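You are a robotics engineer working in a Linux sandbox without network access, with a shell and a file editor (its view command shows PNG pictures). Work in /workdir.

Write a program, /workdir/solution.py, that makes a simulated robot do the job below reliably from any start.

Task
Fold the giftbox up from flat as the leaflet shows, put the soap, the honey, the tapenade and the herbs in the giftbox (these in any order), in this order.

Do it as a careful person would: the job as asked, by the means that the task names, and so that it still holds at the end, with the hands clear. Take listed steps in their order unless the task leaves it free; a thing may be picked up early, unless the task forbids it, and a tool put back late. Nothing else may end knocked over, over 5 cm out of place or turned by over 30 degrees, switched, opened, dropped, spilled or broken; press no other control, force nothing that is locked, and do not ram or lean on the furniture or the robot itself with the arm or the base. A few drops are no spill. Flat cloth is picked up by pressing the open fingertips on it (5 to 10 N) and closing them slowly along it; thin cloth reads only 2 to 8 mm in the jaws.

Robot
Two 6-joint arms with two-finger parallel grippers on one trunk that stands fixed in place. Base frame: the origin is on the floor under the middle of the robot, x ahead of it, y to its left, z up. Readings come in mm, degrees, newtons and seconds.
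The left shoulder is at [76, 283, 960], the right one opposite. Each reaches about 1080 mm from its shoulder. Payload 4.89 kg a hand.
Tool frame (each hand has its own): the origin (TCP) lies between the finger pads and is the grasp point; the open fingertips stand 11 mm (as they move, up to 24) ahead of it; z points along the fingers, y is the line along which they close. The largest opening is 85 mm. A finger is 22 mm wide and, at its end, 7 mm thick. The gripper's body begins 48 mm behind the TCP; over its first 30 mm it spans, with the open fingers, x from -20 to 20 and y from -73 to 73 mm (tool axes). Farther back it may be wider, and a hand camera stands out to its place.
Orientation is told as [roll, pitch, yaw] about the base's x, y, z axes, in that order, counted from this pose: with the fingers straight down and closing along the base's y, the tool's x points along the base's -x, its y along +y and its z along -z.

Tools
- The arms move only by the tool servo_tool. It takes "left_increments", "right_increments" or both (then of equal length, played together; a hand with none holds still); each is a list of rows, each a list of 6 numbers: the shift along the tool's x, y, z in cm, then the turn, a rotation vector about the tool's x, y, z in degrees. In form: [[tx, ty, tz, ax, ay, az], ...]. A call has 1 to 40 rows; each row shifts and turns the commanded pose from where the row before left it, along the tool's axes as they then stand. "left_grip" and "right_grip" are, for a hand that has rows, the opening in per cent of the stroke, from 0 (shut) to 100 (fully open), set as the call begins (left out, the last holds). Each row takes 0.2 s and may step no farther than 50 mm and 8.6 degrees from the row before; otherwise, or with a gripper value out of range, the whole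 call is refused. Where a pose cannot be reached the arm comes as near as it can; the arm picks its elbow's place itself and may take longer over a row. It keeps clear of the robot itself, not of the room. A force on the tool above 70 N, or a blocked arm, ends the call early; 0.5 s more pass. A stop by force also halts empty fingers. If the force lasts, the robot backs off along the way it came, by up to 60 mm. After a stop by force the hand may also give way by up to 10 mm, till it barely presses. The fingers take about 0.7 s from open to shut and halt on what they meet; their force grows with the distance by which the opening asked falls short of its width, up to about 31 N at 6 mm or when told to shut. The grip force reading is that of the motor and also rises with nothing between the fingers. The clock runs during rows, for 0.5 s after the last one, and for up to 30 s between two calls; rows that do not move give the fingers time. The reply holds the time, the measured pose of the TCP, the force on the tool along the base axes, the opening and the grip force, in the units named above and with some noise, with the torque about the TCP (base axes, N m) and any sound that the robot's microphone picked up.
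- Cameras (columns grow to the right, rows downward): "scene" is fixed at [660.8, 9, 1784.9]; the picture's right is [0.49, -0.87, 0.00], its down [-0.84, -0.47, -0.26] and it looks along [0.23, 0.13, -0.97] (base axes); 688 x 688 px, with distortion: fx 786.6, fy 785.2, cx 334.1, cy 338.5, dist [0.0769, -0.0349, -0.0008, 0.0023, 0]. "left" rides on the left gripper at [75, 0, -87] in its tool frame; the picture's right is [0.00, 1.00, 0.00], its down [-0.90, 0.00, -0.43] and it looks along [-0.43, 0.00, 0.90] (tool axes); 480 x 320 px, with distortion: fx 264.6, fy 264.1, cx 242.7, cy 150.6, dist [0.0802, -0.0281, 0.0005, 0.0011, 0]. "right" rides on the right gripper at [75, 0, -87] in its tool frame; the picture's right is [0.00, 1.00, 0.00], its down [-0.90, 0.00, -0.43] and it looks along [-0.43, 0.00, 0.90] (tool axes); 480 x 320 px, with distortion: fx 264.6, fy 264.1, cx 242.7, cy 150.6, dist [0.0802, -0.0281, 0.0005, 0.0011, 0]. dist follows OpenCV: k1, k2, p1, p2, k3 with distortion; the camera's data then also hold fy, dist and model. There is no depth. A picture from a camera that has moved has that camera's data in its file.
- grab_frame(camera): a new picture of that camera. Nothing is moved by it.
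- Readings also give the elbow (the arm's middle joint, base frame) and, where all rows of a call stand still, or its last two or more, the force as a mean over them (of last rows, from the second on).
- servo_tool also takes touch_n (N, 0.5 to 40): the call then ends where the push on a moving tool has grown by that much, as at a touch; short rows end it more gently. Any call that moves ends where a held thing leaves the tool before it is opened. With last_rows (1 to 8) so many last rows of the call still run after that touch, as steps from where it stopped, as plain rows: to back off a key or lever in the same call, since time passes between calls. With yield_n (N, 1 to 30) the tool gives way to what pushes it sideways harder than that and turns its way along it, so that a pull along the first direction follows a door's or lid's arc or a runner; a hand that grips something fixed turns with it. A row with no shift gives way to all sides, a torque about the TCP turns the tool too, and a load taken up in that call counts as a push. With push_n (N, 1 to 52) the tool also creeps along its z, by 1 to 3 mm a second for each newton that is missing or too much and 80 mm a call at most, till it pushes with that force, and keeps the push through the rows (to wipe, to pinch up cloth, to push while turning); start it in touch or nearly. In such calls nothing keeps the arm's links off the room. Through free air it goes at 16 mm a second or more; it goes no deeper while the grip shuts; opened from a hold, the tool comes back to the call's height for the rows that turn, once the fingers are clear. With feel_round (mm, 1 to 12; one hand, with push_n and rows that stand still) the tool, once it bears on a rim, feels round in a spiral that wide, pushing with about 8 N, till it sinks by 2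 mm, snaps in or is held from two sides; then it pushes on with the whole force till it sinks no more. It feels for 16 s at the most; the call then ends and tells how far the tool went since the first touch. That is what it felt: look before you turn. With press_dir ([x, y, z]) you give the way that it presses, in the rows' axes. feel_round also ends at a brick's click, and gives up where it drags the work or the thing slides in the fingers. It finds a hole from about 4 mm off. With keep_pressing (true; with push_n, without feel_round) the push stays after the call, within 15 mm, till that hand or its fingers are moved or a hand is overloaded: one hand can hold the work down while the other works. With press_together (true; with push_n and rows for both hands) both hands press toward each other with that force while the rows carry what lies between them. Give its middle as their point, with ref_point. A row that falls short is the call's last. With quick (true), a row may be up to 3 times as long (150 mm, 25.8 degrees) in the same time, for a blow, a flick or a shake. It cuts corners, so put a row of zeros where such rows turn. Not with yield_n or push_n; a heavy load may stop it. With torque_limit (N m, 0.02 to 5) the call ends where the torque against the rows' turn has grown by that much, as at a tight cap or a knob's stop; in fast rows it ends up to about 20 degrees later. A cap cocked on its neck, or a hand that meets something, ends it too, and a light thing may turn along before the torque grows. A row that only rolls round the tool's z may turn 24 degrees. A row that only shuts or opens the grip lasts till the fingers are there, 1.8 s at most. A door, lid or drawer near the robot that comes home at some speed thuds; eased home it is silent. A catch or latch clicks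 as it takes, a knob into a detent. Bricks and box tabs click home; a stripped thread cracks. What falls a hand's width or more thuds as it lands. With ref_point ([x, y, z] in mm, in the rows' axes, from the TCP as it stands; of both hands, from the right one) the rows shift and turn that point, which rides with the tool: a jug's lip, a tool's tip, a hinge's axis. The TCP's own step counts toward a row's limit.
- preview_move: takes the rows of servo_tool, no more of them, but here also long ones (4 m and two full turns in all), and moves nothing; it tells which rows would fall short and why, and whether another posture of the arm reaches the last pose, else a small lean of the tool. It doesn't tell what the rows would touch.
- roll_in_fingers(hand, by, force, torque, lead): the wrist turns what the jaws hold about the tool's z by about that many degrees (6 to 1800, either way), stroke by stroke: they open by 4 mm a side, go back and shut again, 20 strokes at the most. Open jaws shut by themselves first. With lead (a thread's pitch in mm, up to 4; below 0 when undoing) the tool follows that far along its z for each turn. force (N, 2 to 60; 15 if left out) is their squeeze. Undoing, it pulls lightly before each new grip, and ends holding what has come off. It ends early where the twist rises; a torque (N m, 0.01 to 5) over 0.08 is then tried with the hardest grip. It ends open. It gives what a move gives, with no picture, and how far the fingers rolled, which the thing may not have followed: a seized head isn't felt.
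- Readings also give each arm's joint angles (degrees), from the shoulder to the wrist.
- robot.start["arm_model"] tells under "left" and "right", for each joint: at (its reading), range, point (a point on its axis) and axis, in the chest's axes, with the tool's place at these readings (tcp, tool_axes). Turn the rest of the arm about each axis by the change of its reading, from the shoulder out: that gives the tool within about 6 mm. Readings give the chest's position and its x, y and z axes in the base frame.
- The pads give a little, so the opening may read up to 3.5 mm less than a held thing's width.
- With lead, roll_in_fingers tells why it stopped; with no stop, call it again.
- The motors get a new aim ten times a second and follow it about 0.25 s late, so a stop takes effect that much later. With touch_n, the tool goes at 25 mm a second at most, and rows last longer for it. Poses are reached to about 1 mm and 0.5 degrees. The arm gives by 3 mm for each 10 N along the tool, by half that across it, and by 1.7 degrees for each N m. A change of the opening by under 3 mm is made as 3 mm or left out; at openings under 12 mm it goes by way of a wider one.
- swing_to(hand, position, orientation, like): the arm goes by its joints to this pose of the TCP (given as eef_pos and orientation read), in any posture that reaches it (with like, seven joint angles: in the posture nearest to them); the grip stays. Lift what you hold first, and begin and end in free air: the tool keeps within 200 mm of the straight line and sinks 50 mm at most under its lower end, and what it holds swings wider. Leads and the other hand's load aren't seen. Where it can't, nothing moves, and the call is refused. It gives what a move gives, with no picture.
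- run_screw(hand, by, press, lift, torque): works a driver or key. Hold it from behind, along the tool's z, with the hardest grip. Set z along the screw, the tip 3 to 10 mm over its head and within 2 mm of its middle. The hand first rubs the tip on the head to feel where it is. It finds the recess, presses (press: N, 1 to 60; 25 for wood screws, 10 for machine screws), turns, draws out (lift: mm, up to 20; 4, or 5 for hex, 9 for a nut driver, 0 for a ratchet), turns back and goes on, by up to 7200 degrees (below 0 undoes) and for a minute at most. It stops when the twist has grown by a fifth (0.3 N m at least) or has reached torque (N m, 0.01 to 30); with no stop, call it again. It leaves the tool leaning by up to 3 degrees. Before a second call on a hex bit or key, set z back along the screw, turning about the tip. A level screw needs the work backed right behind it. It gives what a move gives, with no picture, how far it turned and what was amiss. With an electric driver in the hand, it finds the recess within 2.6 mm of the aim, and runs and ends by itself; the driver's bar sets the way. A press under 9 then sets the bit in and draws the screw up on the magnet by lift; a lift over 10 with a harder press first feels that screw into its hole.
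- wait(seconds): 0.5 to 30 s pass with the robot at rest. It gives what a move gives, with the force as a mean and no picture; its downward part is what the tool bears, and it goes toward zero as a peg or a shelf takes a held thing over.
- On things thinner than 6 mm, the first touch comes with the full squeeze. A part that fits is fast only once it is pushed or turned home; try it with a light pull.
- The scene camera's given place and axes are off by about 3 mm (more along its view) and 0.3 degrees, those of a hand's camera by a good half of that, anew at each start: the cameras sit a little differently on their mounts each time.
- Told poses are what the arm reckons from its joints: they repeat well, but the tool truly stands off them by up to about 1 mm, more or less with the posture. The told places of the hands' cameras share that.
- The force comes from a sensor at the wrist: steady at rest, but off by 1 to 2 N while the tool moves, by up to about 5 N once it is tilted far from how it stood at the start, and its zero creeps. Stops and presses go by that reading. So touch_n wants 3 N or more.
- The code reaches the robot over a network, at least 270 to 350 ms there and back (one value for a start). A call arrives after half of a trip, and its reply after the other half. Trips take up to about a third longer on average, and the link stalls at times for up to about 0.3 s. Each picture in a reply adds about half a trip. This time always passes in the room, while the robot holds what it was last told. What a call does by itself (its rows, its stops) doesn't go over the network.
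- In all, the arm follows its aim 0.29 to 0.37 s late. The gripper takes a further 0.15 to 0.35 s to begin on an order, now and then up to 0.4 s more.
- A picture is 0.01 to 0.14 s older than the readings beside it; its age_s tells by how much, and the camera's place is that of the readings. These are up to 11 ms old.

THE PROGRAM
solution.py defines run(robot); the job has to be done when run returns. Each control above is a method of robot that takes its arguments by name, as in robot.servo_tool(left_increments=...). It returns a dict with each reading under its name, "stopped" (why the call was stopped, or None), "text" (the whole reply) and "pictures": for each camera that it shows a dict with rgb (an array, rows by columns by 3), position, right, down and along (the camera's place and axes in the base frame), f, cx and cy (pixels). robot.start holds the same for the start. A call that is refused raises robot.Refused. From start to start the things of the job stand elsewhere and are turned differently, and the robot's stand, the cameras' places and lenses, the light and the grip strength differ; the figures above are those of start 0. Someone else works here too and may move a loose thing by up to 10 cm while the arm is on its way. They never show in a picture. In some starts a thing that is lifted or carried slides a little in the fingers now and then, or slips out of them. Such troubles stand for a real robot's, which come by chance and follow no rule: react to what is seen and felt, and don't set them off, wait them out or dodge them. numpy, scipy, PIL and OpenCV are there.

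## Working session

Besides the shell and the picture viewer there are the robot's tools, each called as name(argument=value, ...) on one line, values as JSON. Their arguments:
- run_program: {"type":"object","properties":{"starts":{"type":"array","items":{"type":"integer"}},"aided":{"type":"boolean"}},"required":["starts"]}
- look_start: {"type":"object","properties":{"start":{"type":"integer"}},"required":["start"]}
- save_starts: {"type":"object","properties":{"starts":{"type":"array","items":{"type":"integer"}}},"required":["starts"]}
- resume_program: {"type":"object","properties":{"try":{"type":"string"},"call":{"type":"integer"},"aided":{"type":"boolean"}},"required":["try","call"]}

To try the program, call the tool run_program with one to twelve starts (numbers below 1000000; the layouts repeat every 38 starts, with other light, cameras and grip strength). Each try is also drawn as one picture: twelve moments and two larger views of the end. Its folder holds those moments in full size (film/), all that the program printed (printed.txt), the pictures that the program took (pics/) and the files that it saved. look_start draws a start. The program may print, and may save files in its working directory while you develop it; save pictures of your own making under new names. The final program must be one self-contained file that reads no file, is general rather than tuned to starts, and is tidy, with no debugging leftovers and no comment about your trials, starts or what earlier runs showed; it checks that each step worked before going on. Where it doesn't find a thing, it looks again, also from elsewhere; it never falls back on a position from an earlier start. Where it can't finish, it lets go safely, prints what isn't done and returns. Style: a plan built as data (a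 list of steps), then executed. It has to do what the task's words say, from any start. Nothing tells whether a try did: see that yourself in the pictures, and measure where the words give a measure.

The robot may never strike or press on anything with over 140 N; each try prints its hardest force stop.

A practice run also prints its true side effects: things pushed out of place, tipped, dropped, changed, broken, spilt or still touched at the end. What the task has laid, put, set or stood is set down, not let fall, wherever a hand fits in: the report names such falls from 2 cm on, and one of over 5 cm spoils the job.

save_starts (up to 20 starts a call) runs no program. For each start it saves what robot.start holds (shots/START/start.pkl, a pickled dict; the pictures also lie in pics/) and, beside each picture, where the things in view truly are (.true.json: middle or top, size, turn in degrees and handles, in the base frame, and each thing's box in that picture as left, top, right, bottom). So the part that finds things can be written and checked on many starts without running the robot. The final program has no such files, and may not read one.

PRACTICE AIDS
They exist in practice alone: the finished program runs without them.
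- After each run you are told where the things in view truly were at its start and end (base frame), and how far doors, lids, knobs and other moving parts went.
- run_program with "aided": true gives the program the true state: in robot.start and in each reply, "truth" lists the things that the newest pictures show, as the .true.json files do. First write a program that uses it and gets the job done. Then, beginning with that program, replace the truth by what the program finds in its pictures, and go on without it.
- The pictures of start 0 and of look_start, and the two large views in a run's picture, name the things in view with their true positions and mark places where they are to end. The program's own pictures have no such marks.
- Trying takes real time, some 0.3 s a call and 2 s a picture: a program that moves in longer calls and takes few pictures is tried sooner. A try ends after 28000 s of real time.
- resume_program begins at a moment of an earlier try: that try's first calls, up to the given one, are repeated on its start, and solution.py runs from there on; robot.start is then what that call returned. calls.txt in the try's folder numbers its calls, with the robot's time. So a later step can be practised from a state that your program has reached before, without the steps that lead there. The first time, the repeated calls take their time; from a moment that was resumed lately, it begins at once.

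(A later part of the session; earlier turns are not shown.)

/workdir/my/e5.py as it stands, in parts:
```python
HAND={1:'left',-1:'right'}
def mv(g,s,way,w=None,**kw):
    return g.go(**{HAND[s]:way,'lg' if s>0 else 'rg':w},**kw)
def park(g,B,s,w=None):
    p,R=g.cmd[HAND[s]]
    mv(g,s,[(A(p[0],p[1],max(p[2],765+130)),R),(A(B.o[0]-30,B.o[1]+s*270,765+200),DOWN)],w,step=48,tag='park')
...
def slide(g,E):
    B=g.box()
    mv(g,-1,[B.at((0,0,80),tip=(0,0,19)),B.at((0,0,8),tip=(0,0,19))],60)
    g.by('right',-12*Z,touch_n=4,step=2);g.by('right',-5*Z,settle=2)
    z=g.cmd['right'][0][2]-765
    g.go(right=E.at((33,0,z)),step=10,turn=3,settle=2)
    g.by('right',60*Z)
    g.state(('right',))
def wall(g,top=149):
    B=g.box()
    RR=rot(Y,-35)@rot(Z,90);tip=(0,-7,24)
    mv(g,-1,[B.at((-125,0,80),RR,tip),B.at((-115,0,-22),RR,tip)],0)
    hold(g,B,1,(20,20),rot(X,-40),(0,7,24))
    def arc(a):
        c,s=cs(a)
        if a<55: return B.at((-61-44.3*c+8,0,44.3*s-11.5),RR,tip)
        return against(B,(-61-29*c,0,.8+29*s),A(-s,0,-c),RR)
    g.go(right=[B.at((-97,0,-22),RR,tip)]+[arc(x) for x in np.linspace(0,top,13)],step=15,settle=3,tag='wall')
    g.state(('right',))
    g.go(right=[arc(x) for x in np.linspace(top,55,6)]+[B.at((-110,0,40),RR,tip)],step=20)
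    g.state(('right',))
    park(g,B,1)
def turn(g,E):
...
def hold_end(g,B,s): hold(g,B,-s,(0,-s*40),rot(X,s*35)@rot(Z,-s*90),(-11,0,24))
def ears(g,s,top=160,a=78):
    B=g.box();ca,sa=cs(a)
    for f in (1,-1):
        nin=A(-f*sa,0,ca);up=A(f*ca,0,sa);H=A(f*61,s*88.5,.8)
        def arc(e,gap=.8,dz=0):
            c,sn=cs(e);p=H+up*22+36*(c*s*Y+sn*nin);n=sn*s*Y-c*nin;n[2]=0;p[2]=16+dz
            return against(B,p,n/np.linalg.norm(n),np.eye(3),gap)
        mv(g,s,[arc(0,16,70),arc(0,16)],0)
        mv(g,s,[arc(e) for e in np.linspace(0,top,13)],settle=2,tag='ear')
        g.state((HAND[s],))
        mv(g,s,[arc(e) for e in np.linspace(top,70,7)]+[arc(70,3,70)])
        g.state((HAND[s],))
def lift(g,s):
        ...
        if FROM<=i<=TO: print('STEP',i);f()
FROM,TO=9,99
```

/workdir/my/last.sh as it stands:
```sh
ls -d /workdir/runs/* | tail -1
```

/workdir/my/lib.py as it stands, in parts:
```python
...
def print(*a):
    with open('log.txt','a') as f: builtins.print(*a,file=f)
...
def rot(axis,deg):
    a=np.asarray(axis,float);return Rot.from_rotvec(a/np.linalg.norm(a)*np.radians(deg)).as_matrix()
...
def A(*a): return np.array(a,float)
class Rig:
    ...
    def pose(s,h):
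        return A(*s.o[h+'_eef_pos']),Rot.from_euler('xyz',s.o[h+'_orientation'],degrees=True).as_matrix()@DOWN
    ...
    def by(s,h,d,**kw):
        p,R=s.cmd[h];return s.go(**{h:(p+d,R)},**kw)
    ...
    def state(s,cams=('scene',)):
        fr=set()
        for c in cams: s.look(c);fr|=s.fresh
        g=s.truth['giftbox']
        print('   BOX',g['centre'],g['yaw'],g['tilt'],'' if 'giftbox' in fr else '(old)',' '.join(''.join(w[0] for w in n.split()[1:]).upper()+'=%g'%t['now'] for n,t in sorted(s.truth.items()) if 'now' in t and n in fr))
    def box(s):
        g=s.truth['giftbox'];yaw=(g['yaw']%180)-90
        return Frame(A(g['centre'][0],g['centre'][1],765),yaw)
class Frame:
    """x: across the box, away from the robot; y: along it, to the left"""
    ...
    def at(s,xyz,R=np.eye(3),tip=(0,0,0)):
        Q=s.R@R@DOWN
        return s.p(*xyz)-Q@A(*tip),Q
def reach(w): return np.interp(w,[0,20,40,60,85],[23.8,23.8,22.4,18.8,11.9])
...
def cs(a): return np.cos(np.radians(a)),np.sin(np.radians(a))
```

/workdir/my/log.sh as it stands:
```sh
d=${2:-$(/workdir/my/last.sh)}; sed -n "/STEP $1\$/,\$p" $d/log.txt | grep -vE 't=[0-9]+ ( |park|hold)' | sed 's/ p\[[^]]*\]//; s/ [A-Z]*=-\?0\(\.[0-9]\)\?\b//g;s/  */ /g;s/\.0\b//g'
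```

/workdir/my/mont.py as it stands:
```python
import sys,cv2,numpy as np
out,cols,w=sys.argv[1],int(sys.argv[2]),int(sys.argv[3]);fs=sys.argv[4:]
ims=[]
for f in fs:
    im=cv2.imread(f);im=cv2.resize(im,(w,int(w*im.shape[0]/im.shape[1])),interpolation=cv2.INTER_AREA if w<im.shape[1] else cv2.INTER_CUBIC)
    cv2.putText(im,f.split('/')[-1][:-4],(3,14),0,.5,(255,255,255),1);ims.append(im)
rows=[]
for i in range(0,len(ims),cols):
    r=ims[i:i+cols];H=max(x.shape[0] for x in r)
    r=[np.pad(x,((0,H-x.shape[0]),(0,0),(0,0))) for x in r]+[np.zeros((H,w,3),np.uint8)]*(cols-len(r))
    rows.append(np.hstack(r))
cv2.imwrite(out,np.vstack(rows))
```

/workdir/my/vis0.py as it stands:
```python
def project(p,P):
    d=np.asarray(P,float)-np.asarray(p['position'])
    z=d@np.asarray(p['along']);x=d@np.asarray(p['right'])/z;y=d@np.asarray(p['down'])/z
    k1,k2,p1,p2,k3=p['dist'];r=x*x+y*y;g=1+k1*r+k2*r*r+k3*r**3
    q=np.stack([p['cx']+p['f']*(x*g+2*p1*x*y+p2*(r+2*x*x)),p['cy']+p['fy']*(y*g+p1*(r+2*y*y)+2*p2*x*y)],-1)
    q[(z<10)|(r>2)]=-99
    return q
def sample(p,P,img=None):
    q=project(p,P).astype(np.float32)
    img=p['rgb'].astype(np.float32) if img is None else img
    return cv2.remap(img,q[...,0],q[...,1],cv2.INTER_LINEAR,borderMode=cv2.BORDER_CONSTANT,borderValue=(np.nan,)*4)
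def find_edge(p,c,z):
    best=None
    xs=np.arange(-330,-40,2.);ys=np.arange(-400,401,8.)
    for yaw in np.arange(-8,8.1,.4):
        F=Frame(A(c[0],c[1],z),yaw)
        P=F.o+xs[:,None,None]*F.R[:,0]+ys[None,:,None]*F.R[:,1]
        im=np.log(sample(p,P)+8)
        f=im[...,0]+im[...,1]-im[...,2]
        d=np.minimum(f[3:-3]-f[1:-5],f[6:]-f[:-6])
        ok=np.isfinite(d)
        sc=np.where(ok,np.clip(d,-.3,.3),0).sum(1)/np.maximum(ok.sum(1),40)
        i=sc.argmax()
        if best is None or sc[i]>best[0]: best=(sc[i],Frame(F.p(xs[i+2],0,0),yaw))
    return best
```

```bash
cd /workdir && my/log.sh 9
```

```text
STEP 9
 BOX [688, 60, 766] 88 0 BW=72.5 FW=72.4 RBE=86.5 RFE=87.5 ROW=42.5
[4] t=134 grip l: e[-0.4 -0.3 0.1] F[-0.4 2.1 0.7] w2 (rF[ 1.3 -0.8 12.5]) 
[5] t=138 pre l: e[0.7 1.7 0.9] F[1.2 4.6 2.6] w2 (rF[ 0.1 -3.8 12.2]) 
 BOX [689, 58, 766] 88 0 BW=72.5 FW=72.4 RBE=86.4 RFE=87.5 RIW=4.5 ROW=12.3 RWT=100.8
[7] t=141 back l: e[ 0.1 -0.5 1.2] F[0.9 2.1 1.3] w2 (rF[ 0.2 -3.6 12. ]) 
 BOX [689, 59, 766] 88 0 BW=72.5 FW=72.4 RBE=86.4 RFE=87.5 RWT=53.2
STEP 10
[12] t=151 up l: e[-0.4 -0.1 0.4] F[0.7 0.8 1.2] w38.1 (rF[ 0.5 -3.5 12.3]) 
 BOX [689, 59, 766] 88 0 BW=72.5 FW=72.4 RBE=88.1 RFE=88.2 RIW=6.9 ROW=71.9 RWT=75.9
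[14] t=154 over l: e[ 0.3 -2.3 3.9] F[ 0.5 -3.8 8.4] w38.8 (rF[ 0.6 -3.6 12.2]) 
 BOX [689, 59, 766] 88 0 BW=76.1 FW=76.1 RBE=111 RFE=111.2 RIW=17.7 ROW=85.2 RWT=70.4
[16] t=157 down l: e[ 0.5 -4.6 6.7] F[-1.1 -8.1 13.3] w40.1 (rF[ 1.3 -1.6 11.7]) 
 BOX [689, 59, 766] 88 0 BW=81.3 FW=81.3 RBE=123 RFE=123.2 RIW=51.5 ROW=93.7 RWT=44.4
[18] t=160 down l: e[ 0.5 -4.3 13.7] F[-3.9 -7. 27.3] w32 (rF[ 1.9 -0.9 11.2]) 
 BOX [689, 60, 766] 88 0 BW=82.2 FW=82.2 RBE=120.9 RFE=121.2 RIW=80.4 ROW=94.3 RWT=20.1
[20] t=162 down l: e[ 0.5 -7.3 18.9] F[ -7.4 -14.2 38.4] w29.6 (rF[ 2.9 -0.1 10.8]) 
 BOX [689, 61, 766] 88 0 BW=82.5 FW=82.6 RBE=117.1 RFE=117.4 RIW=98.4 ROW=93.6 RWT=4.4
[22] t=165 down l: e[ 0.6 -9.9 22.9] F[ -7.9 -22. 44.8] w28.6 (rF[ 3.5 0.8 10.6]) 
 BOX [689, 61, 766] 88 0 BW=83.8 FW=83.9 RBE=113.4 RFE=113.7 RIW=106.5 ROW=92.1
[24] t=168 pinch l: e[0. 0. 0.] F[-0.7 1.8 0.5] w6.5 (rF[ 1.6 -1.5 2. ]) stopped in row 6 (left hand): the held thing left the tool; the commanded pose is now the measured one
 BOX [690, 58, 766] 88 0 BW=83.8 FW=83.8 RBE=89.6 RFE=89.6 RIW=113.4 ROW=89.9 RWT=66.7
 BOX [690, 61, 766] 88 0 BW=76.9 FW=77.4 RBE=86.5 RFE=87.5 RIW=64.4 RWT=29.4
```

```bash
cd /workdir && cat > my/e6.py <<'E'
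def run(robot):
    g=Rig(robot);g.state(('left',));B=g.box();s=1;I=np.eye(3);print('STEP 0')
    def P(u,z,w): return B.at((0,s*(u+w/2),z),I,(0,0,reach(w)))
    mv(g,s,P(84.5,24,8),8,step=4,settle=2,tag='down')
    g.state((HAND[s],))
    mv(g,s,P(88.6,24,0),0,settle=5,tag='pinch')
    g.state((HAND[s],))
    for z in (20,15,10,5,0,-5):
        mv(g,s,P(88.6,z,0),0,step=2.5,settle=2,tag='push')
        g.state((HAND[s],))
    p,R=g.pose('left')
    mv(g,s,(p,R),settle=2,tag='relax')
    mv(g,s,(p,R),25,settle=3,tag='open')
    g.by(HAND[s],90*Z)
    g.state((HAND[s],'scene'))
E
cat my/lib.py my/vis0.py my/e5.py my/e6.py > solution.py
```

```text
(no output)
```

resume_program(try="013_start0", call=73, aided=true)

```text
start 0: the program crashed; ended at 190 s after 20 calls; force stops 0; side effects: gift is still touched; picture: runs/015_start0/film.png
truly, at the start (base frame, mm): giftbox middle [806.0, 87.0, 766.0], turned -96.0 degrees; soap middle [1000.0, 225.0, 786.0], turned -74.0 degrees; giftbox inside top [810.0, 87.0, 767.0], turned -96.0 degrees; honey middle [997.0, 335.0, 796.0], turned -89.0 degrees; tapenade middle [986.0, -142.0, 796.0], turned -91.0 degrees; herbs middle [988.0, -32.0, 798.0], turned -91.0 degrees; giftbox left front ear middle [737.0, 210.0, 766.0], turned to 0.0 degrees (shut 90.0, open 0.0); giftbox left inner wall middle [823.0, 248.0, 766.0], turned to 0.0 degrees (shut 90.0, open 0.0); giftbox left wall top middle [820.0, 224.0, 766.0], turned to 0.0 degrees (shut 90.0, open 0.0); giftbox left outer wall middle [818.0, 200.0, 766.0], turned to 0.0 degrees (shut 90.0, open 0.0); giftbox right front ear middle [713.0, -18.0, 766.0], turned to 0.0 degrees (shut 90.0, open 0.0); giftbox front wall middle [723.0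, 96.0, 766.0], turned to 0.0 degrees (shut 90.0, open 0.0); giftbox right inner wall middle [789.0, -73.0, 766.0], turned to 0.0 degrees (shut 90.0, open 0.0); giftbox right wall top middle [792.0, -49.0, 766.0], turned to 0.0 degrees (shut 90.0, open 0.0); giftbox left back ear middle [899.0, 193.0, 766.0], turned to 0.0 degrees (shut 90.0, open 0.0); giftbox right outer wall middle [794.0, -25.0, 766.0], turned to 0.0 degrees (shut 90.0, open 0.0)
truly, at the end (base frame, mm): giftbox middle [688.0, 61.0, 766.0], turned 88.0 degrees; soap middle [1000.0, 225.0, 786.0], turned -74.0 degrees; giftbox inside top [684.0, 62.0, 767.0], turned 88.0 degrees; honey middle [997.0, 335.0, 796.0], turned -89.0 degrees; tapenade middle [986.0, -142.0, 796.0], turned -91.0 degrees; herbs middle [988.0, -32.0, 798.0], turned -91.0 degrees; giftbox right inner wall middle [691.0, 159.0, 812.0], turned to 74.4 degrees (shut 90.0, open 0.0); giftbox left outer wall middle [684.0, -51.0, 766.0], turned to 0.0 degrees (shut 90.0, open 0.0); giftbox front wall middle [754.0, 59.0, 788.0], turned to 77.4 degrees (shut 90.0, open 0.0); giftbox back wall middle [622.0, 64.0, 788.0], turned to 76.9 degrees (shut 90.0, open 0.0); giftbox right wall top middle [692.0, 179.0, 803.0], turned to 35.5 degrees (shut 90.0, open 0.0); giftbox left wall top middle [683.0, -76.0, 766.0], turned to 0.0 degrees (shut 90.0, open 0.0); giftbox left front ear middle [750.0, -56.0, 786.0], turned to -0.3 degrees (shut 90.0, open 0.0); giftbox left back ear middle [618.0, -51.0, 786.0], turned to -0.6 degrees (shut 90.0, open 0.0); giftbox right front ear middle [731.0, 150.0, 792.0], turned to 86.5 degrees (shut 90.0, open 0.0); giftbox right back ear middle [651.0, 153.0, 792.0], turned to 86.1 degrees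 (shut 90.0, open 0.0)
truly, parts that move: giftbox left front ear turns from 90 (shut) to 0 (open) degrees: 0 at the start, -0.3 to 0 on the way, -0.3 at the end; giftbox left inner wall turns from 90 (shut) to 0 (open) degrees: 0 at the start, 0 to 0 on the way, 0 at the end; giftbox left wall top turns from 90 (shut) to 0 (open) degrees: 0 at the start, 0 to 0 on the way, 0 at the end; giftbox left outer wall turns from 90 (shut) to 0 (open) degrees: 0 at the start, 0 to 0 on the way, 0 at the end; giftbox right front ear turns from 90 (shut) to 0 (open) degrees: 0 at the start, 0 to 90.9 on the way, 86.5 at the end; giftbox front wall turns from 90 (shut) to 0 (open) degrees: 0 at the start, 0 to 83.7 on the way, 77.4 at the end; giftbox right inner wall turns from 90 (shut) to 0 (open) degrees: 0 at the start, 0 to 125 on the way, 74.4 at the end; giftbox right wall top turns from 90 (shut) to 0 (open) degrees: 0 at the start, 0 to 69.1 on the way, 35.5 at the end
Traceback (most recent call last):
  File "solution.py", line 240, in run
    g.by(HAND[s],90*Z)
    ~~~~^^^^^^^^^^^^^^
  File "solution.py", line 72, in by
    p,R=s.cmd[h];return s.go(**{h:(p+d,R)},**kw)
                        ~~~~^^^^^^^^^^^^^^^^^^^^
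  File "solution.py", line 59, in go
    print('LOST',h,s.pose(h)[0],s.cmd[h][0]);raise RuntimeError('lost')
                                             ^^^^^^^^^^^^^^^^^^^^^^^^^^
RuntimeError: lost
```

```bash
cd /workdir && my/log.sh 0
```

```text
STEP 0
[2] t=166 down l: e[ 0.6 -0.1 -4. ] F[ 2.2 -2.9 5. ] w8.8 (rF[ 0.9 0.9 12.8]) 
 BOX [688, 61, 766] 88 0 BW=82.7 FW=82.7 RBE=90.1 RFE=90.1 RIW=122.8 ROW=90.5 RWT=56.5
[4] t=169 pinch l: e[-0.3 1. -6. ] F[-0.5 -2.9 0.3] w6.1 (rF[ 1.3 0.9 12.2]) 
 BOX [688, 61, 766] 88 0 BW=83.1 FW=83.1 RBE=90 RFE=90 RIW=125 ROW=90.5 RWT=54.5
[6] t=172 push l: e[-0.3 1. -2.1] F[-3.7 -1.8 7.4] w6.1 (rF[ 1.8 1.8 11.9]) 
 BOX [688, 61, 766] 88 0 BW=83.1 FW=83.1 RBE=90 RFE=90 RIW=124.9 ROW=90.5 RWT=54.5
[8] t=174 push l: e[-0.2 1. 2.7] F[-7.2 -0.5 21.1] w6.1 (rF[ 2.3 1.5 11.5]) 
 BOX [688, 61, 766] 88 0 BW=83.2 FW=83.2 RBE=90 RFE=90 RIW=124.7 ROW=90.5 RWT=54.8
[10] t=176 push l: e[-0.1 1. 7.6] F[-10.4 0.6 31.3] w6.1 (rF[ 3.3 1.5 11.3]) 
 BOX [688, 61, 766] 88 0 BW=83.2 FW=83.2 RBE=90 RFE=90 RIW=124 ROW=90.5 RWT=55.5
[12] t=179 push l: e[-0.2 1. 12.4] F[-11. -0.7 38.4] w6.1 (rF[ 4.2 1.9 11.2]) 
 BOX [688, 61, 766] 88 0 BW=83.2 FW=83.3 RBE=89.8 RFE=89.8 RIW=122.3 ROW=90.4 RWT=57.3
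[14] t=181 push l: e[ 0.6 1. 12.5] F[-7.5 0.6 41.2] w6.5 (rF[ 3.3 2.1 11.1]) 
 BOX [688, 61, 766] 88 0 BW=83.4 FW=83.4 RBE=89.7 RFE=89.7 RIW=118.2 ROW=90.2 RWT=61.7
[16] t=184 push l: e[ 1.8 1. 13. ] F[-6.5 0.2 40.1] w6.5 (rF[ 3.7 1.9 11.1]) 
 BOX [688, 61, 766] 88 0 BW=83.6 FW=83.6 RBE=89.6 RFE=89.6 RIW=112.9 ROW=90 RWT=67.3
[18] t=186 relax l: e[ 0. 0. -0.2] F[-3.7 -3.4 14.4] w6.5 (rF[ 1.6 1.4 12.2]) 
[19] t=188 open l: e[ 0.5 0.4 -0.1] F[ 0.5 -0.6 0.4] w25.2 (rF[ 0.7 1. 12.4]) 
LOST left [693. 151.2 881.2] [692.9 149.5 886.8]
```

```bash
cd /workdir && python3 - <<'E'
s=open('my/e5.py').read()
s=s.replace("def wall(g,top=149)","def wall(g,top=163)")
s=s.replace("def ears(g,s,top=160,a=78)","def ears(g,s,top=145,a=86)")
s=s.replace("p[2]=16+dz","p[2]=np.interp(e,[0,90,150],[14,12,6])+dz")
s=s.replace("FROM,TO=9,99","FROM,TO=0,99")
open('my/e5.py','w').write(s)
E
cat my/lib.py my/vis0.py my/e5.py > solution.py
```

```text
(no output)
```

run_program(starts=[0], aided=true)

```text
start 0: the program ran to its end; ended at 172 s after 81 calls; force stops 0; side effects: gift is still touched; picture: runs/016_start0/film.png
truly, at the start (base frame, mm): giftbox middle [806.0, 87.0, 766.0], turned -96.0 degrees; soap middle [1000.0, 225.0, 786.0], turned -74.0 degrees; giftbox inside top [810.0, 87.0, 767.0], turned -96.0 degrees; honey middle [997.0, 335.0, 796.0], turned -89.0 degrees; tapenade middle [986.0, -142.0, 796.0], turned -91.0 degrees; herbs middle [988.0, -32.0, 798.0], turned -91.0 degrees; giftbox left front ear middle [737.0, 210.0, 766.0], turned to 0.0 degrees (shut 90.0, open 0.0); giftbox left inner wall middle [823.0, 248.0, 766.0], turned to 0.0 degrees (shut 90.0, open 0.0); giftbox left wall top middle [820.0, 224.0, 766.0], turned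 to 0.0 degrees (shut 90.0, open 0.0); giftbox left outer wall middle [818.0, 200.0, 766.0], turned to 0.0 degrees (shut 90.0, open 0.0); giftbox right front ear middle [713.0, -18.0, 766.0], turned to 0.0 degrees (shut 90.0, open 0.0); giftbox front wall middle [723.0, 96.0, 766.0], turned to 0.0 degrees (shut 90.0, open 0.0); giftbox right inner wall middle [789.0, -73.0, 766.0], turned to 0.0 degrees (shut 90.0, open 0.0); giftbox right wall top middle [792.0, -49.0, 766.0], turned to 0.0 degrees (shut 90.0, open 0.0); giftbox left back ear middle [899.0, 193.0, 766.0], turned to 0.0 degrees (shut 90.0, open 0.0); giftbox right outer wall middle [794.0, -25.0, 766.0], turned to 0.0 degrees (shut 90.0, open 0.0)
truly, at the end (base frame, mm): giftbox middle [690.0, 61.0, 766.0], turned 88.0 degrees; soap middle [1000.0, 225.0, 786.0], turned -74.0 degrees; giftbox inside top [686.0, 61.0, 767.0], turned 88.0 degrees; honey middle [997.0, 335.0, 796.0], turned -89.0 degrees; tapenade middle [986.0, -142.0, 796.0], turned -91.0 degrees; herbs middle [988.0, -32.0, 798.0], turned -91.0 degrees; giftbox left outer wall middle [686.0, -52.0, 766.0], turned to 0.2 degrees (shut 90.0, open 0.0); giftbox right inner wall middle [694.0, 161.0, 815.0], turned to 66.9 degrees (shut 90.0, open 0.0); giftbox back wall middle [626.0, 64.0, 788.0], turned to 80.4 degrees (shut 90.0, open 0.0); giftbox front wall middle [755.0, 59.0, 788.0], turned to 80.7 degrees (shut 90.0, open 0.0); giftbox left wall top middle [686.0, -76.0, 766.0], turned to 0.0 degrees (shut 90.0, open 0.0); giftbox left back ear middle [618.0, -51.0, 786.0], turned to -9.2 degrees (shut 90.0, open 0.0); giftbox right wall top middle [694.0, 180.0, 803.0], turned to 33.4 degrees (shut 90.0, open 0.0); giftbox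 left front ear middle [755.0, -56.0, 786.0], turned to -10.1 degrees (shut 90.0, open 0.0); giftbox right back ear middle [655.0, 156.0, 791.0], turned to 80.1 degrees (shut 90.0, open 0.0); giftbox right front ear middle [732.0, 153.0, 791.0], turned to 80.3 degrees (shut 90.0, open 0.0)
truly, parts that move: giftbox left front ear turns from 90 (shut) to 0 (open) degrees: 0 at the start, -27.7 to 0 on the way, -10.1 at the end; giftbox left inner wall turns from 90 (shut) to 0 (open) degrees: 0 at the start, 0 to 0 on the way, 0 at the end; giftbox left wall top turns from 90 (shut) to 0 (open) degrees: 0 at the start, 0 to 0 on the way, 0 at the end; giftbox left outer wall turns from 90 (shut) to 0 (open) degrees: 0 at the start, 0 to 0.5 on the way, 0.2 at the end; giftbox right front ear turns from 90 (shut) to 0 (open) degrees: 0 at the start, -27.7 to 141.8 on the way, 80.3 at the end; giftbox front wall turns from 90 (shut) to 0 (open) degrees: 0 at the start, 0 to 149.6 on the way, 80.7 at the end; giftbox right inner wall turns from 90 (shut) to 0 (open) degrees: 0 at the start, -0.7 to 114.6 on the way, 66.9 at the end; giftbox right wall top turns from 90 (shut) to 0 (open) degrees: 0 at the start, 0 to 102.1 on the way, 33.4 at the end
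```

```bash
cd /workdir && my/log.sh 2
```

```text
STEP 2
[13] t=31 wall r: e[-1.4 0.1 4.4] F[-8.6 -0.8 11.4] w0 (lF[-0.5 2.2 12.9]) 
 BOX [693, 69, 766] -92 0 FW=149.6 LFE=-27.7 RFE=-27.7
 BOX [693, 69, 766] -92 0 FW=80.6 LFE=-10.2 RFE=-10.2
STEP 3
[19] t=43 pinch r: e[ 0.5 0.3 -0.1] F[0. 0. 0.3] w2 (lF[-0.1 -0.4 0.1]) 
[20] t=49 turn r: e[ 0. -0.4 -0.5] F[0.3 0.5 1.4] w2 (lF[-0.1 -0.1 0.5]) 
[686.1 59.1 765. ] -1.3
 BOX [686, 60, 766] 89 0 FW=80.6 LFE=-10.2 RFE=-10.2
STEP 4
[29] t=72 wall r: e[-1.3 0.2 4.9] F[-7.5 -0.3 10. ] w0 (lF[-1. 2.3 12.5]) 
 BOX [687, 60, 766] 89 0 BW=148.2 FW=80.5 LBE=-24.3 RBE=-24.3 RFE=-10.2
 BOX [687, 60, 766] 89 0 BW=80.1 FW=80.5 LBE=-9.2 LFE=-10.2 RBE=-9.2 RFE=-10.2
STEP 5
STEP 6
STEP 7
[39] t=97 ear l: e[-0.7 0.9 -1.1] F[-0.2 0.2 0.2] w0 (rF[-2. -1.2 12.7]) 
 BOX [687, 60, 766] 89 0 BW=80.1 FW=81.6 LBE=-9.2 LFE=-10.2 RFE=141.7
 BOX [687, 60, 766] 89 0 BW=80.1 FW=77.8 LBE=-9.2 LFE=-10.2 RFE=76.7
[44] t=107 ear l: e[-0.6 0.1 -1. ] F[0.1 0. 0. ] w0 (rF[-1.3 -1.1 12.3]) 
 BOX [687, 60, 766] 89 0 BW=80.3 FW=77.8 LBE=-9.2 LFE=-10.2 RBE=147 RFE=76.7
 BOX [687, 60, 766] 89 0 BW=77.5 FW=77.8 LBE=-9.2 LFE=-10.2 RBE=79.5 RFE=76.7
STEP 8
[49] t=119 lift l: e[-0.4 0.6 -1.3] F[0.5 1.8 1.7] w0 (rF[ 1.2 -1.1 11.6]) 
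 BOX [689, 60, 766] 88 0 BW=76.2 FW=75.4 LBE=-9.2 LFE=-10.2 RBE=87.2 ROW=81.6
 BOX [689, 60, 766] 88 0 BW=76.2 FW=75.4 LBE=-9.2 LFE=-10.2 RBE=79.5 RFE=76.7
STEP 9
 BOX [689, 60, 766] 88 0 BW=76.2 FW=75.4 LBE=-9.2 RBE=79.5 RFE=76.7 ROW=42
[56] t=132 grip l: e[-0.7 0.1 -1. ] F[-0.6 2.4 0.4] w2 (rF[ 1.4 -1. 11.9]) 
[57] t=135 pre l: e[ 0.2 2.7 -0.3] F[1.3 6.3 2.8] w2 (rF[ 0.1 -3.4 12.1]) 
 BOX [689, 59, 766] 88 0 BW=76.2 FW=75.4 LBE=-9.2 RBE=79.5 RFE=76.6 RIW=4.6 ROW=11.4 RWT=102.1
[59] t=138 back l: e[-0.2 0.6 0.3] F[0.5 2.1 1.2] w2 (rF[ 0.5 -3.8 11.8]) 
 BOX [689, 59, 766] 88 0 BW=76.2 FW=75.4 LBE=-9.2 LFE=-10.2 RBE=79.5 RFE=76.6 RIW=1.5 RWT=53.8
STEP 10
[64] t=148 up l: e[-0.6 -0. -0.9] F[-0.7 0.4 0.7] w38.1 (rF[ 0.6 -3.6 12.2]) 
 BOX [689, 59, 766] 88 0 BW=75.8 FW=75 LBE=-9.2 RBE=84.4 RFE=85.8 RIW=7.3 ROW=69.9 RWT=79.2
[66] t=151 over l: e[-0.4 -1.6 2.6] F[-0.9 -3.3 7.9] w38.8 (rF[ 1.1 -2.9 11.9]) 
 BOX [689, 59, 766] 88 0 BW=76.8 FW=76.6 LBE=-9.2 RBE=98 RFE=99.8 RIW=48.4 ROW=80.4 RWT=49.6
[68] t=154 down l: e[-0.5 -3.8 5.4] F[-0.6 -8.4 13.4] w39.1 (rF[ 1.3 -2.1 11.4]) 
 BOX [689, 60, 766] 88 0 BW=80.5 FW=81 LBE=-9.2 RBE=107.7 RFE=109.7 RIW=76.9 ROW=89 RWT=27.2
[70] t=158 down l: e[-0.1 -3.7 10.1] F[-3. -7.8 22.7] w32.3 (rF[ 1.8 -1.7 11.2]) 
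 BOX [689, 60, 766] 88 0 BW=82.9 FW=83.7 LBE=-9.2 RBE=107.5 RFE=109.5 RIW=105.5 ROW=92.3 RWT=3.5
[72] t=161 down l: e[0. 0. 0.] F[-0.2 0.5 1.4] w18 (rF[ 1.3 -1.4 1.5]) stopped in row 4 (left hand): the held thing left the tool; the commanded pose is now the measured one
 BOX [689, 59, 766] 88 0 BW=82.4 FW=82.5 LBE=-9.2 RBE=89.5 RFE=89.3 RIW=95.4 ROW=88.7 RWT=60.2
[74] t=163 down l: e[ 0. -0.4 1.3] F[-0.5 -0.8 3.7] w6.5 (rF[ 1.3 -1.4 1.3]) 
 BOX [690, 58, 766] 88 0 BW=83.2 FW=83.2 LBE=-9.2 RBE=90 RFE=90 RIW=114.5 ROW=90 RWT=65.5
[76] t=166 pinch l: e[ 0.3 -0.8 3.2] F[0.7 0. 7.1] w6.5 (rF[ 0.9 -0.1 0.7]) 
 BOX [690, 58, 766] 88 0 BW=83.6 FW=83.6 LBE=-9.2 RBE=89.6 RFE=89.6 RIW=114.6 ROW=90 RWT=65.5
 BOX [690, 61, 766] 88 0 BW=80.4 FW=80.7 LBE=-9.2 LFE=-10.1 RBE=80.1 RFE=80.3 RIW=66.9 RWT=33.4
```

```bash
cd /workdir && cat > my/e6.py <<'E'
def run(robot):
    g=Rig(robot);g.state(('left',));B=g.box();s=1;I=np.eye(3);print('STEP 0')
    R=rot(Z,40)@rot(X,55)@rot(Z,-90);tip=(-11,0,23.8)
    g.by('right',60*Z)
    mv(g,-1,[B.at((70,0,80),R,tip),B.at((45,86.5,65),R,tip),B.at((45,86.5,54),R,tip)],0,tag='at')
    g.state(('right','scene'))
    g.by('right',-12*Z,touch_n=4,step=2,tag='touch')
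    for i in range(6):
        o=g.by('right',-2.5*Z,settle=2,tag='press')
        g.state(('right',))
    print(o['text'])
    g.by('right',40*Z)
    g.state(('right',))
    mv(g,s,g.cmd['left'],25,settle=3,tag='open')
    g.by(HAND[s],60*Z)
    g.state((HAND[s],'scene','right'))
E
cat my/lib.py my/vis0.py my/e5.py my/e6.py > solution.py
```

```text
(no output)
```

resume_program(try="016_start0", call=77, aided=true)

```text
start 0: the program ran to its end; ended at 196 s after 25 calls; force stops 0; side effects: gift right side is still touched; gift right inner is still touched; picture: runs/017_start0/film.png
truly, at the start (base frame, mm): giftbox middle [806.0, 87.0, 766.0], turned -96.0 degrees; soap middle [1000.0, 225.0, 786.0], turned -74.0 degrees; giftbox inside top [810.0, 87.0, 767.0], turned -96.0 degrees; honey middle [997.0, 335.0, 796.0], turned -89.0 degrees; tapenade middle [986.0, -142.0, 796.0], turned -91.0 degrees; herbs middle [988.0, -32.0, 798.0], turned -91.0 degrees; giftbox left front ear middle [737.0, 210.0, 766.0], turned to 0.0 degrees (shut 90.0, open 0.0); giftbox left inner wall middle [823.0, 248.0, 766.0], turned to 0.0 degrees (shut 90.0, open 0.0); giftbox left wall top middle [820.0, 224.0, 766.0], turned to 0.0 degrees (shut 90.0, open 0.0); giftbox left outer wall middle [818.0, 200.0, 766.0], turned to 0.0 degrees (shut 90.0, open 0.0); giftbox right front ear middle [713.0, -18.0, 766.0], turned to 0.0 degrees (shut 90.0, open 0.0); giftbox front wall middle [723.0, 96.0, 766.0], turned to 0.0 degrees (shut 90.0, open 0.0); giftbox right inner wall middle [789.0, -73.0, 766.0], turned to 0.0 degrees (shut 90.0, open 0.0); giftbox right wall top middle [792.0, -49.0, 766.0], turned to 0.0 degrees (shut 90.0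, open 0.0); giftbox left back ear middle [899.0, 193.0, 766.0], turned to 0.0 degrees (shut 90.0, open 0.0); giftbox right outer wall middle [794.0, -25.0, 766.0], turned to 0.0 degrees (shut 90.0, open 0.0)
truly, at the end (base frame, mm): giftbox middle [685.0, 71.0, 806.0], turned 90.0 degrees; soap middle [1000.0, 225.0, 786.0], turned -74.0 degrees; giftbox inside top [682.0, 70.0, 808.0], turned 90.0 degrees; honey middle [997.0, 335.0, 796.0], turned -89.0 degrees; tapenade middle [986.0, -142.0, 796.0], turned -91.0 degrees; herbs middle [988.0, -32.0, 798.0], turned -91.0 degrees; giftbox right wall top middle [698.0, 155.0, 862.0], turned to 51.0 degrees (shut 90.0, open 0.0); giftbox right inner wall middle [694.0, 141.0, 846.0], turned to 89.6 degrees (shut 90.0, open 0.0); giftbox right outer wall middle [692.0, 159.0, 840.0], turned to 86.6 degrees (shut 90.0, open 0.0); giftbox right back ear middle [657.0, 154.0, 851.0], turned to 89.0 degrees (shut 90.0, open 0.0); giftbox right front ear middle [728.0, 157.0, 830.0], turned to 89.0 degrees (shut 90.0, open 0.0); giftbox front wall middle [752.0, 70.0, 809.0], turned to 83.4 degrees (shut 90.0, open 0.0); giftbox back wall middle [631.0, 65.0, 844.0], turned to 83.4 degrees (shut 90.0, open 0.0); giftbox left front ear middle [756.0, -43.0, 789.0], turned to -10.1 degrees (shut 90.0, open 0.0); giftbox left outer wall middle [685.0, -41.0, 790.0], turned to 1.4 degrees (shut 90.0, open 0.0); giftbox left back ear middle [626.0, -48.0, 827.0], turned to -9.2 degrees (shut 90.0, open 0.0)
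truly, parts that move: giftbox left front ear turns from 90 (shut) to 0 (open) degrees: 0 at the start, -27.7 to 0 on the way, -10.1 at the end; giftbox left inner wall turns from 90 (shut) to 0 (open) degrees: 0 at the start, 0 to 0 on the way, 0 at the end; giftbox left wall top turns from 90 (shut) to 0 (open) degrees: 0 at the start, 0 to 0.2 on the way, 0.2 at the end; giftbox left outer wall turns from 90 (shut) to 0 (open) degrees: 0 at the start, 0 to 1.4 on the way, 1.4 at the end; giftbox right front ear turns from 90 (shut) to 0 (open) degrees: 0 at the start, -27.7 to 141.8 on the way, 89 at the end; giftbox front wall turns from 90 (shut) to 0 (open) degrees: 0 at the start, 0 to 149.6 on the way, 83.4 at the end; giftbox right inner wall turns from 90 (shut) to 0 (open) degrees: 0 at the start, -0.7 to 114.6 on the way, 89.6 at the end; giftbox right wall top turns from 90 (shut) to 0 (open) degrees: 0 at the start, 0 to 102.1 on the way, 51 at the end
```

```bash
cd /workdir && my/log.sh 0
```

```text
STEP 0
[3] t=172 at r: e[ 0.6 0.2 -0.5] F[ 2.3 -1.3 -0.6] w0 (lF[-2.6 -0.7 8.8]) 
 BOX [690, 59, 766] 88 0 BW=83.6 FW=83.6 LBE=-9.2 LFE=-10.1 RBE=89.6 RFE=89.6 RIW=114.5 ROW=90 RWT=65.6
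[6] t=175 touch r: e[ 0.4 -0.2 0. ] F[ 2.2 -1.4 0.1] w0 (lF[0.7 0. 0.5]) stopped in row 5 (right hand): touch
[7] t=177 press r: e[ 0.5 -0.4 1.9] F[ 1.4 -1.9 3.2] w0 (lF[-0.1 0.2 0.3]) 
 BOX [690, 59, 766] 88 0 BW=83.7 FW=83.7 LBE=-9.2 LFE=-10.1 RBE=89.6 RIW=114.6 ROW=90 RWT=65.4
[9] t=179 press r: e[ 0.7 -1.6 3.8] F[ 0.6 -4.4 7.3] w0 (lF[0.8 1.2 0.3]) 
 BOX [690, 59, 766] 88 0 BW=83.7 FW=83.7 LBE=-9.2 LFE=-10.1 RBE=89.6 RIW=114.4 ROW=90 RWT=65.7
[11] t=181 press r: e[ 1. -1.5 5.7] F[ 0.1 -4.6 11.3] w0 (lF[1.2 1.7 0.4]) 
 BOX [691, 59, 766] 88 0 BW=83.7 FW=83.7 LBE=-9.2 LFE=-10.1 RBE=89.6 RIW=114.3 ROW=90 RWT=65.7
[13] t=183 press r: e[ 1.8 -3.1 4.5] F[ 1.7 -7.3 9. ] w0 (lF[0.1 3. 1.1]) 
 BOX [691, 59, 767] 88 1 BW=83.7 FW=83.7 LBE=-9.2 LFE=-10.1 RBE=89.6 RIW=114 ROW=90 RWT=66.1
[15] t=185 press r: e[ 1.9 -3.2 5.7] F[ 1.8 -8.5 10.1] w0 (lF[0. 3.5 1.1]) 
 BOX [691, 59, 767] 89 1 BW=83.7 FW=83.7 LBE=-9.2 LFE=-10.1 RBE=89.6 RFE=89.6 RIW=113.9 ROW=90 RWT=66.2
[17] t=187 press r: e[ 2. -3.6 6.5] F[ 1.7 -9.5 12.3] w0 (lF[0.9 3.9 0.3]) 
 BOX [691, 59, 767] 89 1 BW=83.7 FW=83.7 LBE=-9.2 LFE=-10.1 RBE=89.6 RFE=89.6 RIW=113.7 ROW=90 RWT=66.4
t: 187.4
left_eef_pos: [692.5, 147.7, 806.6]
left_orientation: [-0.2, -0.2, -1.7]
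left_force: [0.9, 3.9, 0.3]
left_mean force: [0.87, 3.99, 0.4]
left_torque: [-0.09, 0.01, 0.21]
left_grip_width: 6.5
left_grip_force: 31.1
left_joint angles: [12, 38.9, 0, 89.4, 128.5, 89.8, 10.3]
left_elbow: [320.1, 358.3, 1290.8]
right_eef_pos: [748.1, 128.9, 826.5]
right_orientation: [0.6, 55.2, -51.4]
right_force: [1.7, -9.5, 12.3]
right_mean force: [1.46, -9.81, 12.53]
right_torque: [0.27, 0.31, 0.16]
right_grip_width: 0
right_grip_force: 24.5
right_joint angles: [17.3, 76.1, 0, 21.5, 70.7, 39.8, 56.2]
right_elbow: [451.8, -291, 1062.1]
right joints allow a turn about the tool's z of: [110, -230]
chest position: [-0.4, 0.1, 959.9]
chest axes: [[1, 0, 0.0003], [0, 1, 0.0001], [-0.0003, -0.0001, 1]]
 BOX [690, 59, 766] 88 0 BW=83.7 FW=83.7 LBE=-9.2 LFE=-10.1 RBE=89.6 RIW=114.5 ROW=90 RWT=65.6
[21] t=192 open l: e[0.3 0.1 0.2] F[ 0.4 -0.1 0.6] w25.2 (rF[ 2.5 -1.2 -0.7]) 
 BOX [685, 71, 806] 90 18 BW=83.4 FW=83.4 LBE=-9.2 LFE=-10.1 LOW=1.4 RBE=89 RFE=89 RIW=89.6 ROW=86.6 RWT=51
```

```bash
cd /workdir && P=runs/017_start0/pics && ls $P/*.png && python3 my/mont.py /tmp/m.png 2 720 $(ls $P/*_right.png | sed -n '2p;4p;5p;8p')
```

```text
runs/017_start0/pics/101_left.png
runs/017_start0/pics/102_left.png
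runs/017_start0/pics/105_right.png
runs/017_start0/pics/106_scene.png
runs/017_start0/pics/109_right.png
runs/017_start0/pics/111_right.png
runs/017_start0/pics/113_right.png
runs/017_start0/pics/116_right.png
runs/017_start0/pics/118_right.png
runs/017_start0/pics/120_right.png
runs/017_start0/pics/122_right.png
runs/017_start0/pics/126_left.png
runs/017_start0/pics/127_scene.png
runs/017_start0/pics/128_right.png
```

View /tmp/m.png

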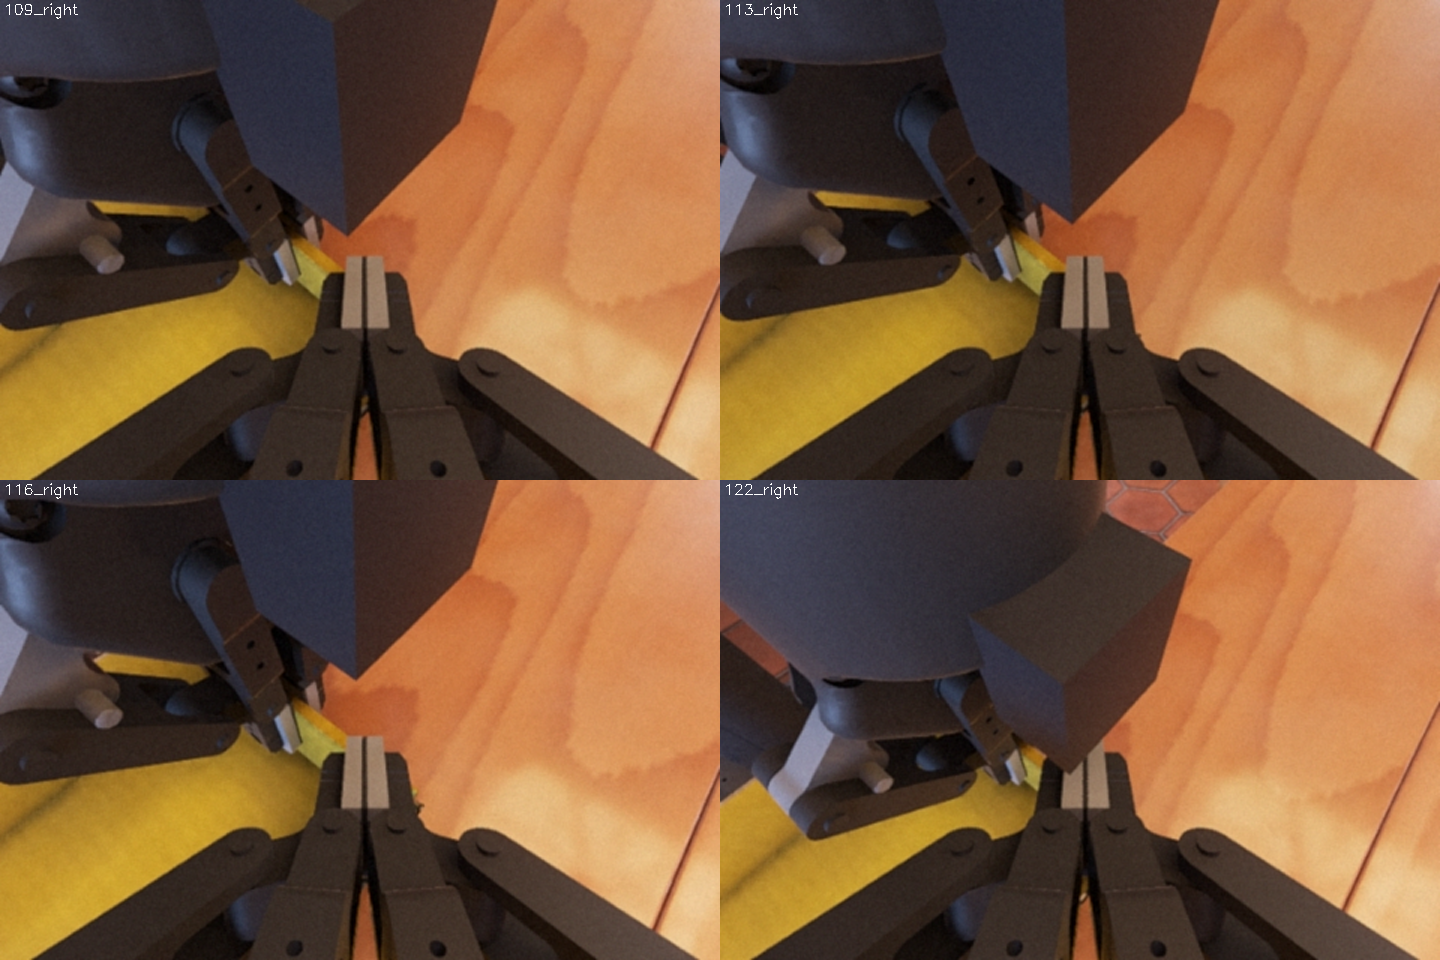

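```bash
cd /workdir && cat > my/e6.py <<'E'
def hold_ears(g,s):
    B=g.box();R=rot(Z,-s*90)
    def P(z,w): return B.at((0,s*90,z),R,(0,0,reach(w)))
    mv(g,s,[P(110,42),P(52,42)],42,settle=1)
    g.state((HAND[s],))
    for z,w in ((46,42),(42,34),(37,26),(33,22),(28,22),(24,22)):
        mv(g,s,P(z,w),w,step=2,settle=2,tag='pressears')
        g.state((HAND[s],))
def tuck(g,s):
    B=g.box();I=np.eye(3)
    def P(u,z,w): return B.at((0,s*(u+w/2),z),I,(0,0,reach(w)))   # u: face of the inner finger
    w=32
    mv(g,s,[P(185,110,w),P(180,50,w)],w)
    mv(g,s,[P(90.8+92*cs(a)[0]+8,92*cs(a)[1]-12,w) for a in (42,52,62,72,82,90)],step=10,settle=2,tag='up')
    g.state((HAND[s],))
    for aa in ((105,120,135),(150,165,180)):
        mv(g,s,[P(90+33*cs(a)[0]+8,45.6+33*cs(a)[1],w) for a in aa],step=5,settle=2,tag='over')
        g.state((HAND[s],))
    for u,z,w in ((65,34,28),(72,26,20),(80,21,12)):
        mv(g,s,P(u,z,w),w,step=4,settle=2,tag='down')
        g.state((HAND[s],))
    mv(g,s,P(88.6,20,0),0,settle=5,tag='pinch')
    g.state((HAND[s],HAND[-s]))
    mv(g,s,P(88.6,20,0),60,settle=3)
    g.by(HAND[s],90*Z)
    g.state((HAND[s],))
def run(robot):
    g=Rig(robot);g.state();B=g.box();E=Frame(A(646.1,60,765),-1.3)
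    steps=[lambda:park(g,B,1),lambda:slide(g,E),lambda:wall(g,149),lambda:turn(g,E),lambda:wall(g,149),lambda:park(g,g.box(),-1),
       lambda:hold_end(g,g.box(),1),lambda:ears(g,1,160,77),
       lambda:park(g,g.box(),1),lambda:park(g,g.box(),-1),lambda:hold_end(g,g.box(),-1),lambda:ears(g,-1,160,77),lambda:lift(g,-1),
       lambda:hold_ears(g,-1),lambda:park(g,g.box(),1),
       lambda:lift(g,1),lambda:tuck(g,1)]
    for i,f in enumerate(steps):
        if FROM<=i<=TO: print('STEP',i);f()
FROM,TO=6,99
E
cat my/lib.py my/vis0.py my/e5.py my/e6.py > solution.py
```

```text
(no output)
```

resume_program(try="013_start0", call=34, aided=true)

```text
start 0: the program ran to its end; ended at 229 s after 75 calls; force stops 0; side effects: gift left back ear is still touched; gift left front ear is still touched; picture: runs/018_start0/film.png
truly, at the start (base frame, mm): giftbox middle [806.0, 87.0, 766.0], turned -96.0 degrees; soap middle [1000.0, 225.0, 786.0], turned -74.0 degrees; giftbox inside top [810.0, 87.0, 767.0], turned -96.0 degrees; honey middle [997.0, 335.0, 796.0], turned -89.0 degrees; tapenade middle [986.0, -142.0, 796.0], turned -91.0 degrees; herbs middle [988.0, -32.0, 798.0], turned -91.0 degrees; giftbox left front ear middle [737.0, 210.0, 766.0], turned to 0.0 degrees (shut 90.0, open 0.0); giftbox left inner wall middle [823.0, 248.0, 766.0], turned to 0.0 degrees (shut 90.0, open 0.0); giftbox left wall top middle [820.0, 224.0, 766.0], turned to 0.0 degrees (shut 90.0, open 0.0); giftbox left outer wall middle [818.0, 200.0, 766.0], turned to 0.0 degrees (shut 90.0, open 0.0); giftbox right front ear middle [713.0, -18.0, 766.0], turned to 0.0 degrees (shut 90.0, open 0.0); giftbox front wall middle [723.0, 96.0, 766.0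], turned to 0.0 degrees (shut 90.0, open 0.0); giftbox right inner wall middle [789.0, -73.0, 766.0], turned to 0.0 degrees (shut 90.0, open 0.0); giftbox right wall top middle [792.0, -49.0, 766.0], turned to 0.0 degrees (shut 90.0, open 0.0); giftbox left back ear middle [899.0, 193.0, 766.0], turned to 0.0 degrees (shut 90.0, open 0.0); giftbox right outer wall middle [794.0, -25.0, 766.0], turned to 0.0 degrees (shut 90.0, open 0.0)
truly, at the end (base frame, mm): giftbox middle [692.0, 61.0, 767.0], turned 88.0 degrees; soap middle [1000.0, 225.0, 786.0], turned -74.0 degrees; giftbox inside top [688.0, 61.0, 768.0], turned 88.0 degrees; honey middle [997.0, 335.0, 796.0], turned -89.0 degrees; tapenade middle [986.0, -142.0, 796.0], turned -91.0 degrees; herbs middle [988.0, -32.0, 798.0], turned -91.0 degrees; giftbox left outer wall middle [688.0, -46.0, 781.0], turned to 43.6 degrees (shut 90.0, open 0.0); giftbox left wall top middle [687.0, -64.0, 798.0], turned to 0.0 degrees (shut 90.0, open 0.0); giftbox left front ear middle [722.0, -29.0, 786.0], turned to 89.7 degrees (shut 90.0, open 0.0); giftbox left back ear middle [655.0, -27.0, 786.0], turned to 89.5 degrees (shut 90.0, open 0.0); giftbox left inner wall middle [686.0, -81.0, 814.0], turned to 0.0 degrees (shut 90.0, open 0.0); giftbox front wall middle [752.0, 58.0, 789.0], turned to 91.8 degrees (shut 90.0, open 0.0); giftbox back wall middle [632.0, 63.0, 789.0], turned to 91.7 degrees (shut 90.0, open 0.0); giftbox right back ear middle [662.0, 151.0, 787.0], turned to 89.1 degrees (shut 90.0, open 0.0); giftbox right front ear middle [730.0, 148.0, 787.0], turned to 88.9 degrees (shut 90.0, open 0.0); giftbox right outer wall middle [697.0, 174.0, 768.0], turned to 0.3 degrees (shut 90.0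, open 0.0)
truly, parts that move: giftbox left front ear turns from 90 (shut) to 0 (open) degrees: 0 at the start, -10.9 to 164.6 on the way, 89.7 at the end; giftbox left inner wall turns from 90 (shut) to 0 (open) degrees: 0 at the start, 0 to 0 on the way, 0 at the end; giftbox left wall top turns from 90 (shut) to 0 (open) degrees: 0 at the start, 0 to 0 on the way, 0 at the end; giftbox left outer wall turns from 90 (shut) to 0 (open) degrees: 0 at the start, 0 to 85.2 on the way, 43.6 at the end; giftbox right front ear turns from 90 (shut) to 0 (open) degrees: 0 at the start, -10.9 to 163.2 on the way, 88.9 at the end; giftbox front wall turns from 90 (shut) to 0 (open) degrees: 0 at the start, 0 to 142.8 on the way, 91.8 at the end; giftbox right inner wall turns from 90 (shut) to 0 (open) degrees: 0 at the start, 0 to 0 on the way, -0 at the end; giftbox right wall top turns from 90 (shut) to 0 (open) degrees: 0 at the start, 0 to 0 on the way, -0 at the end
```

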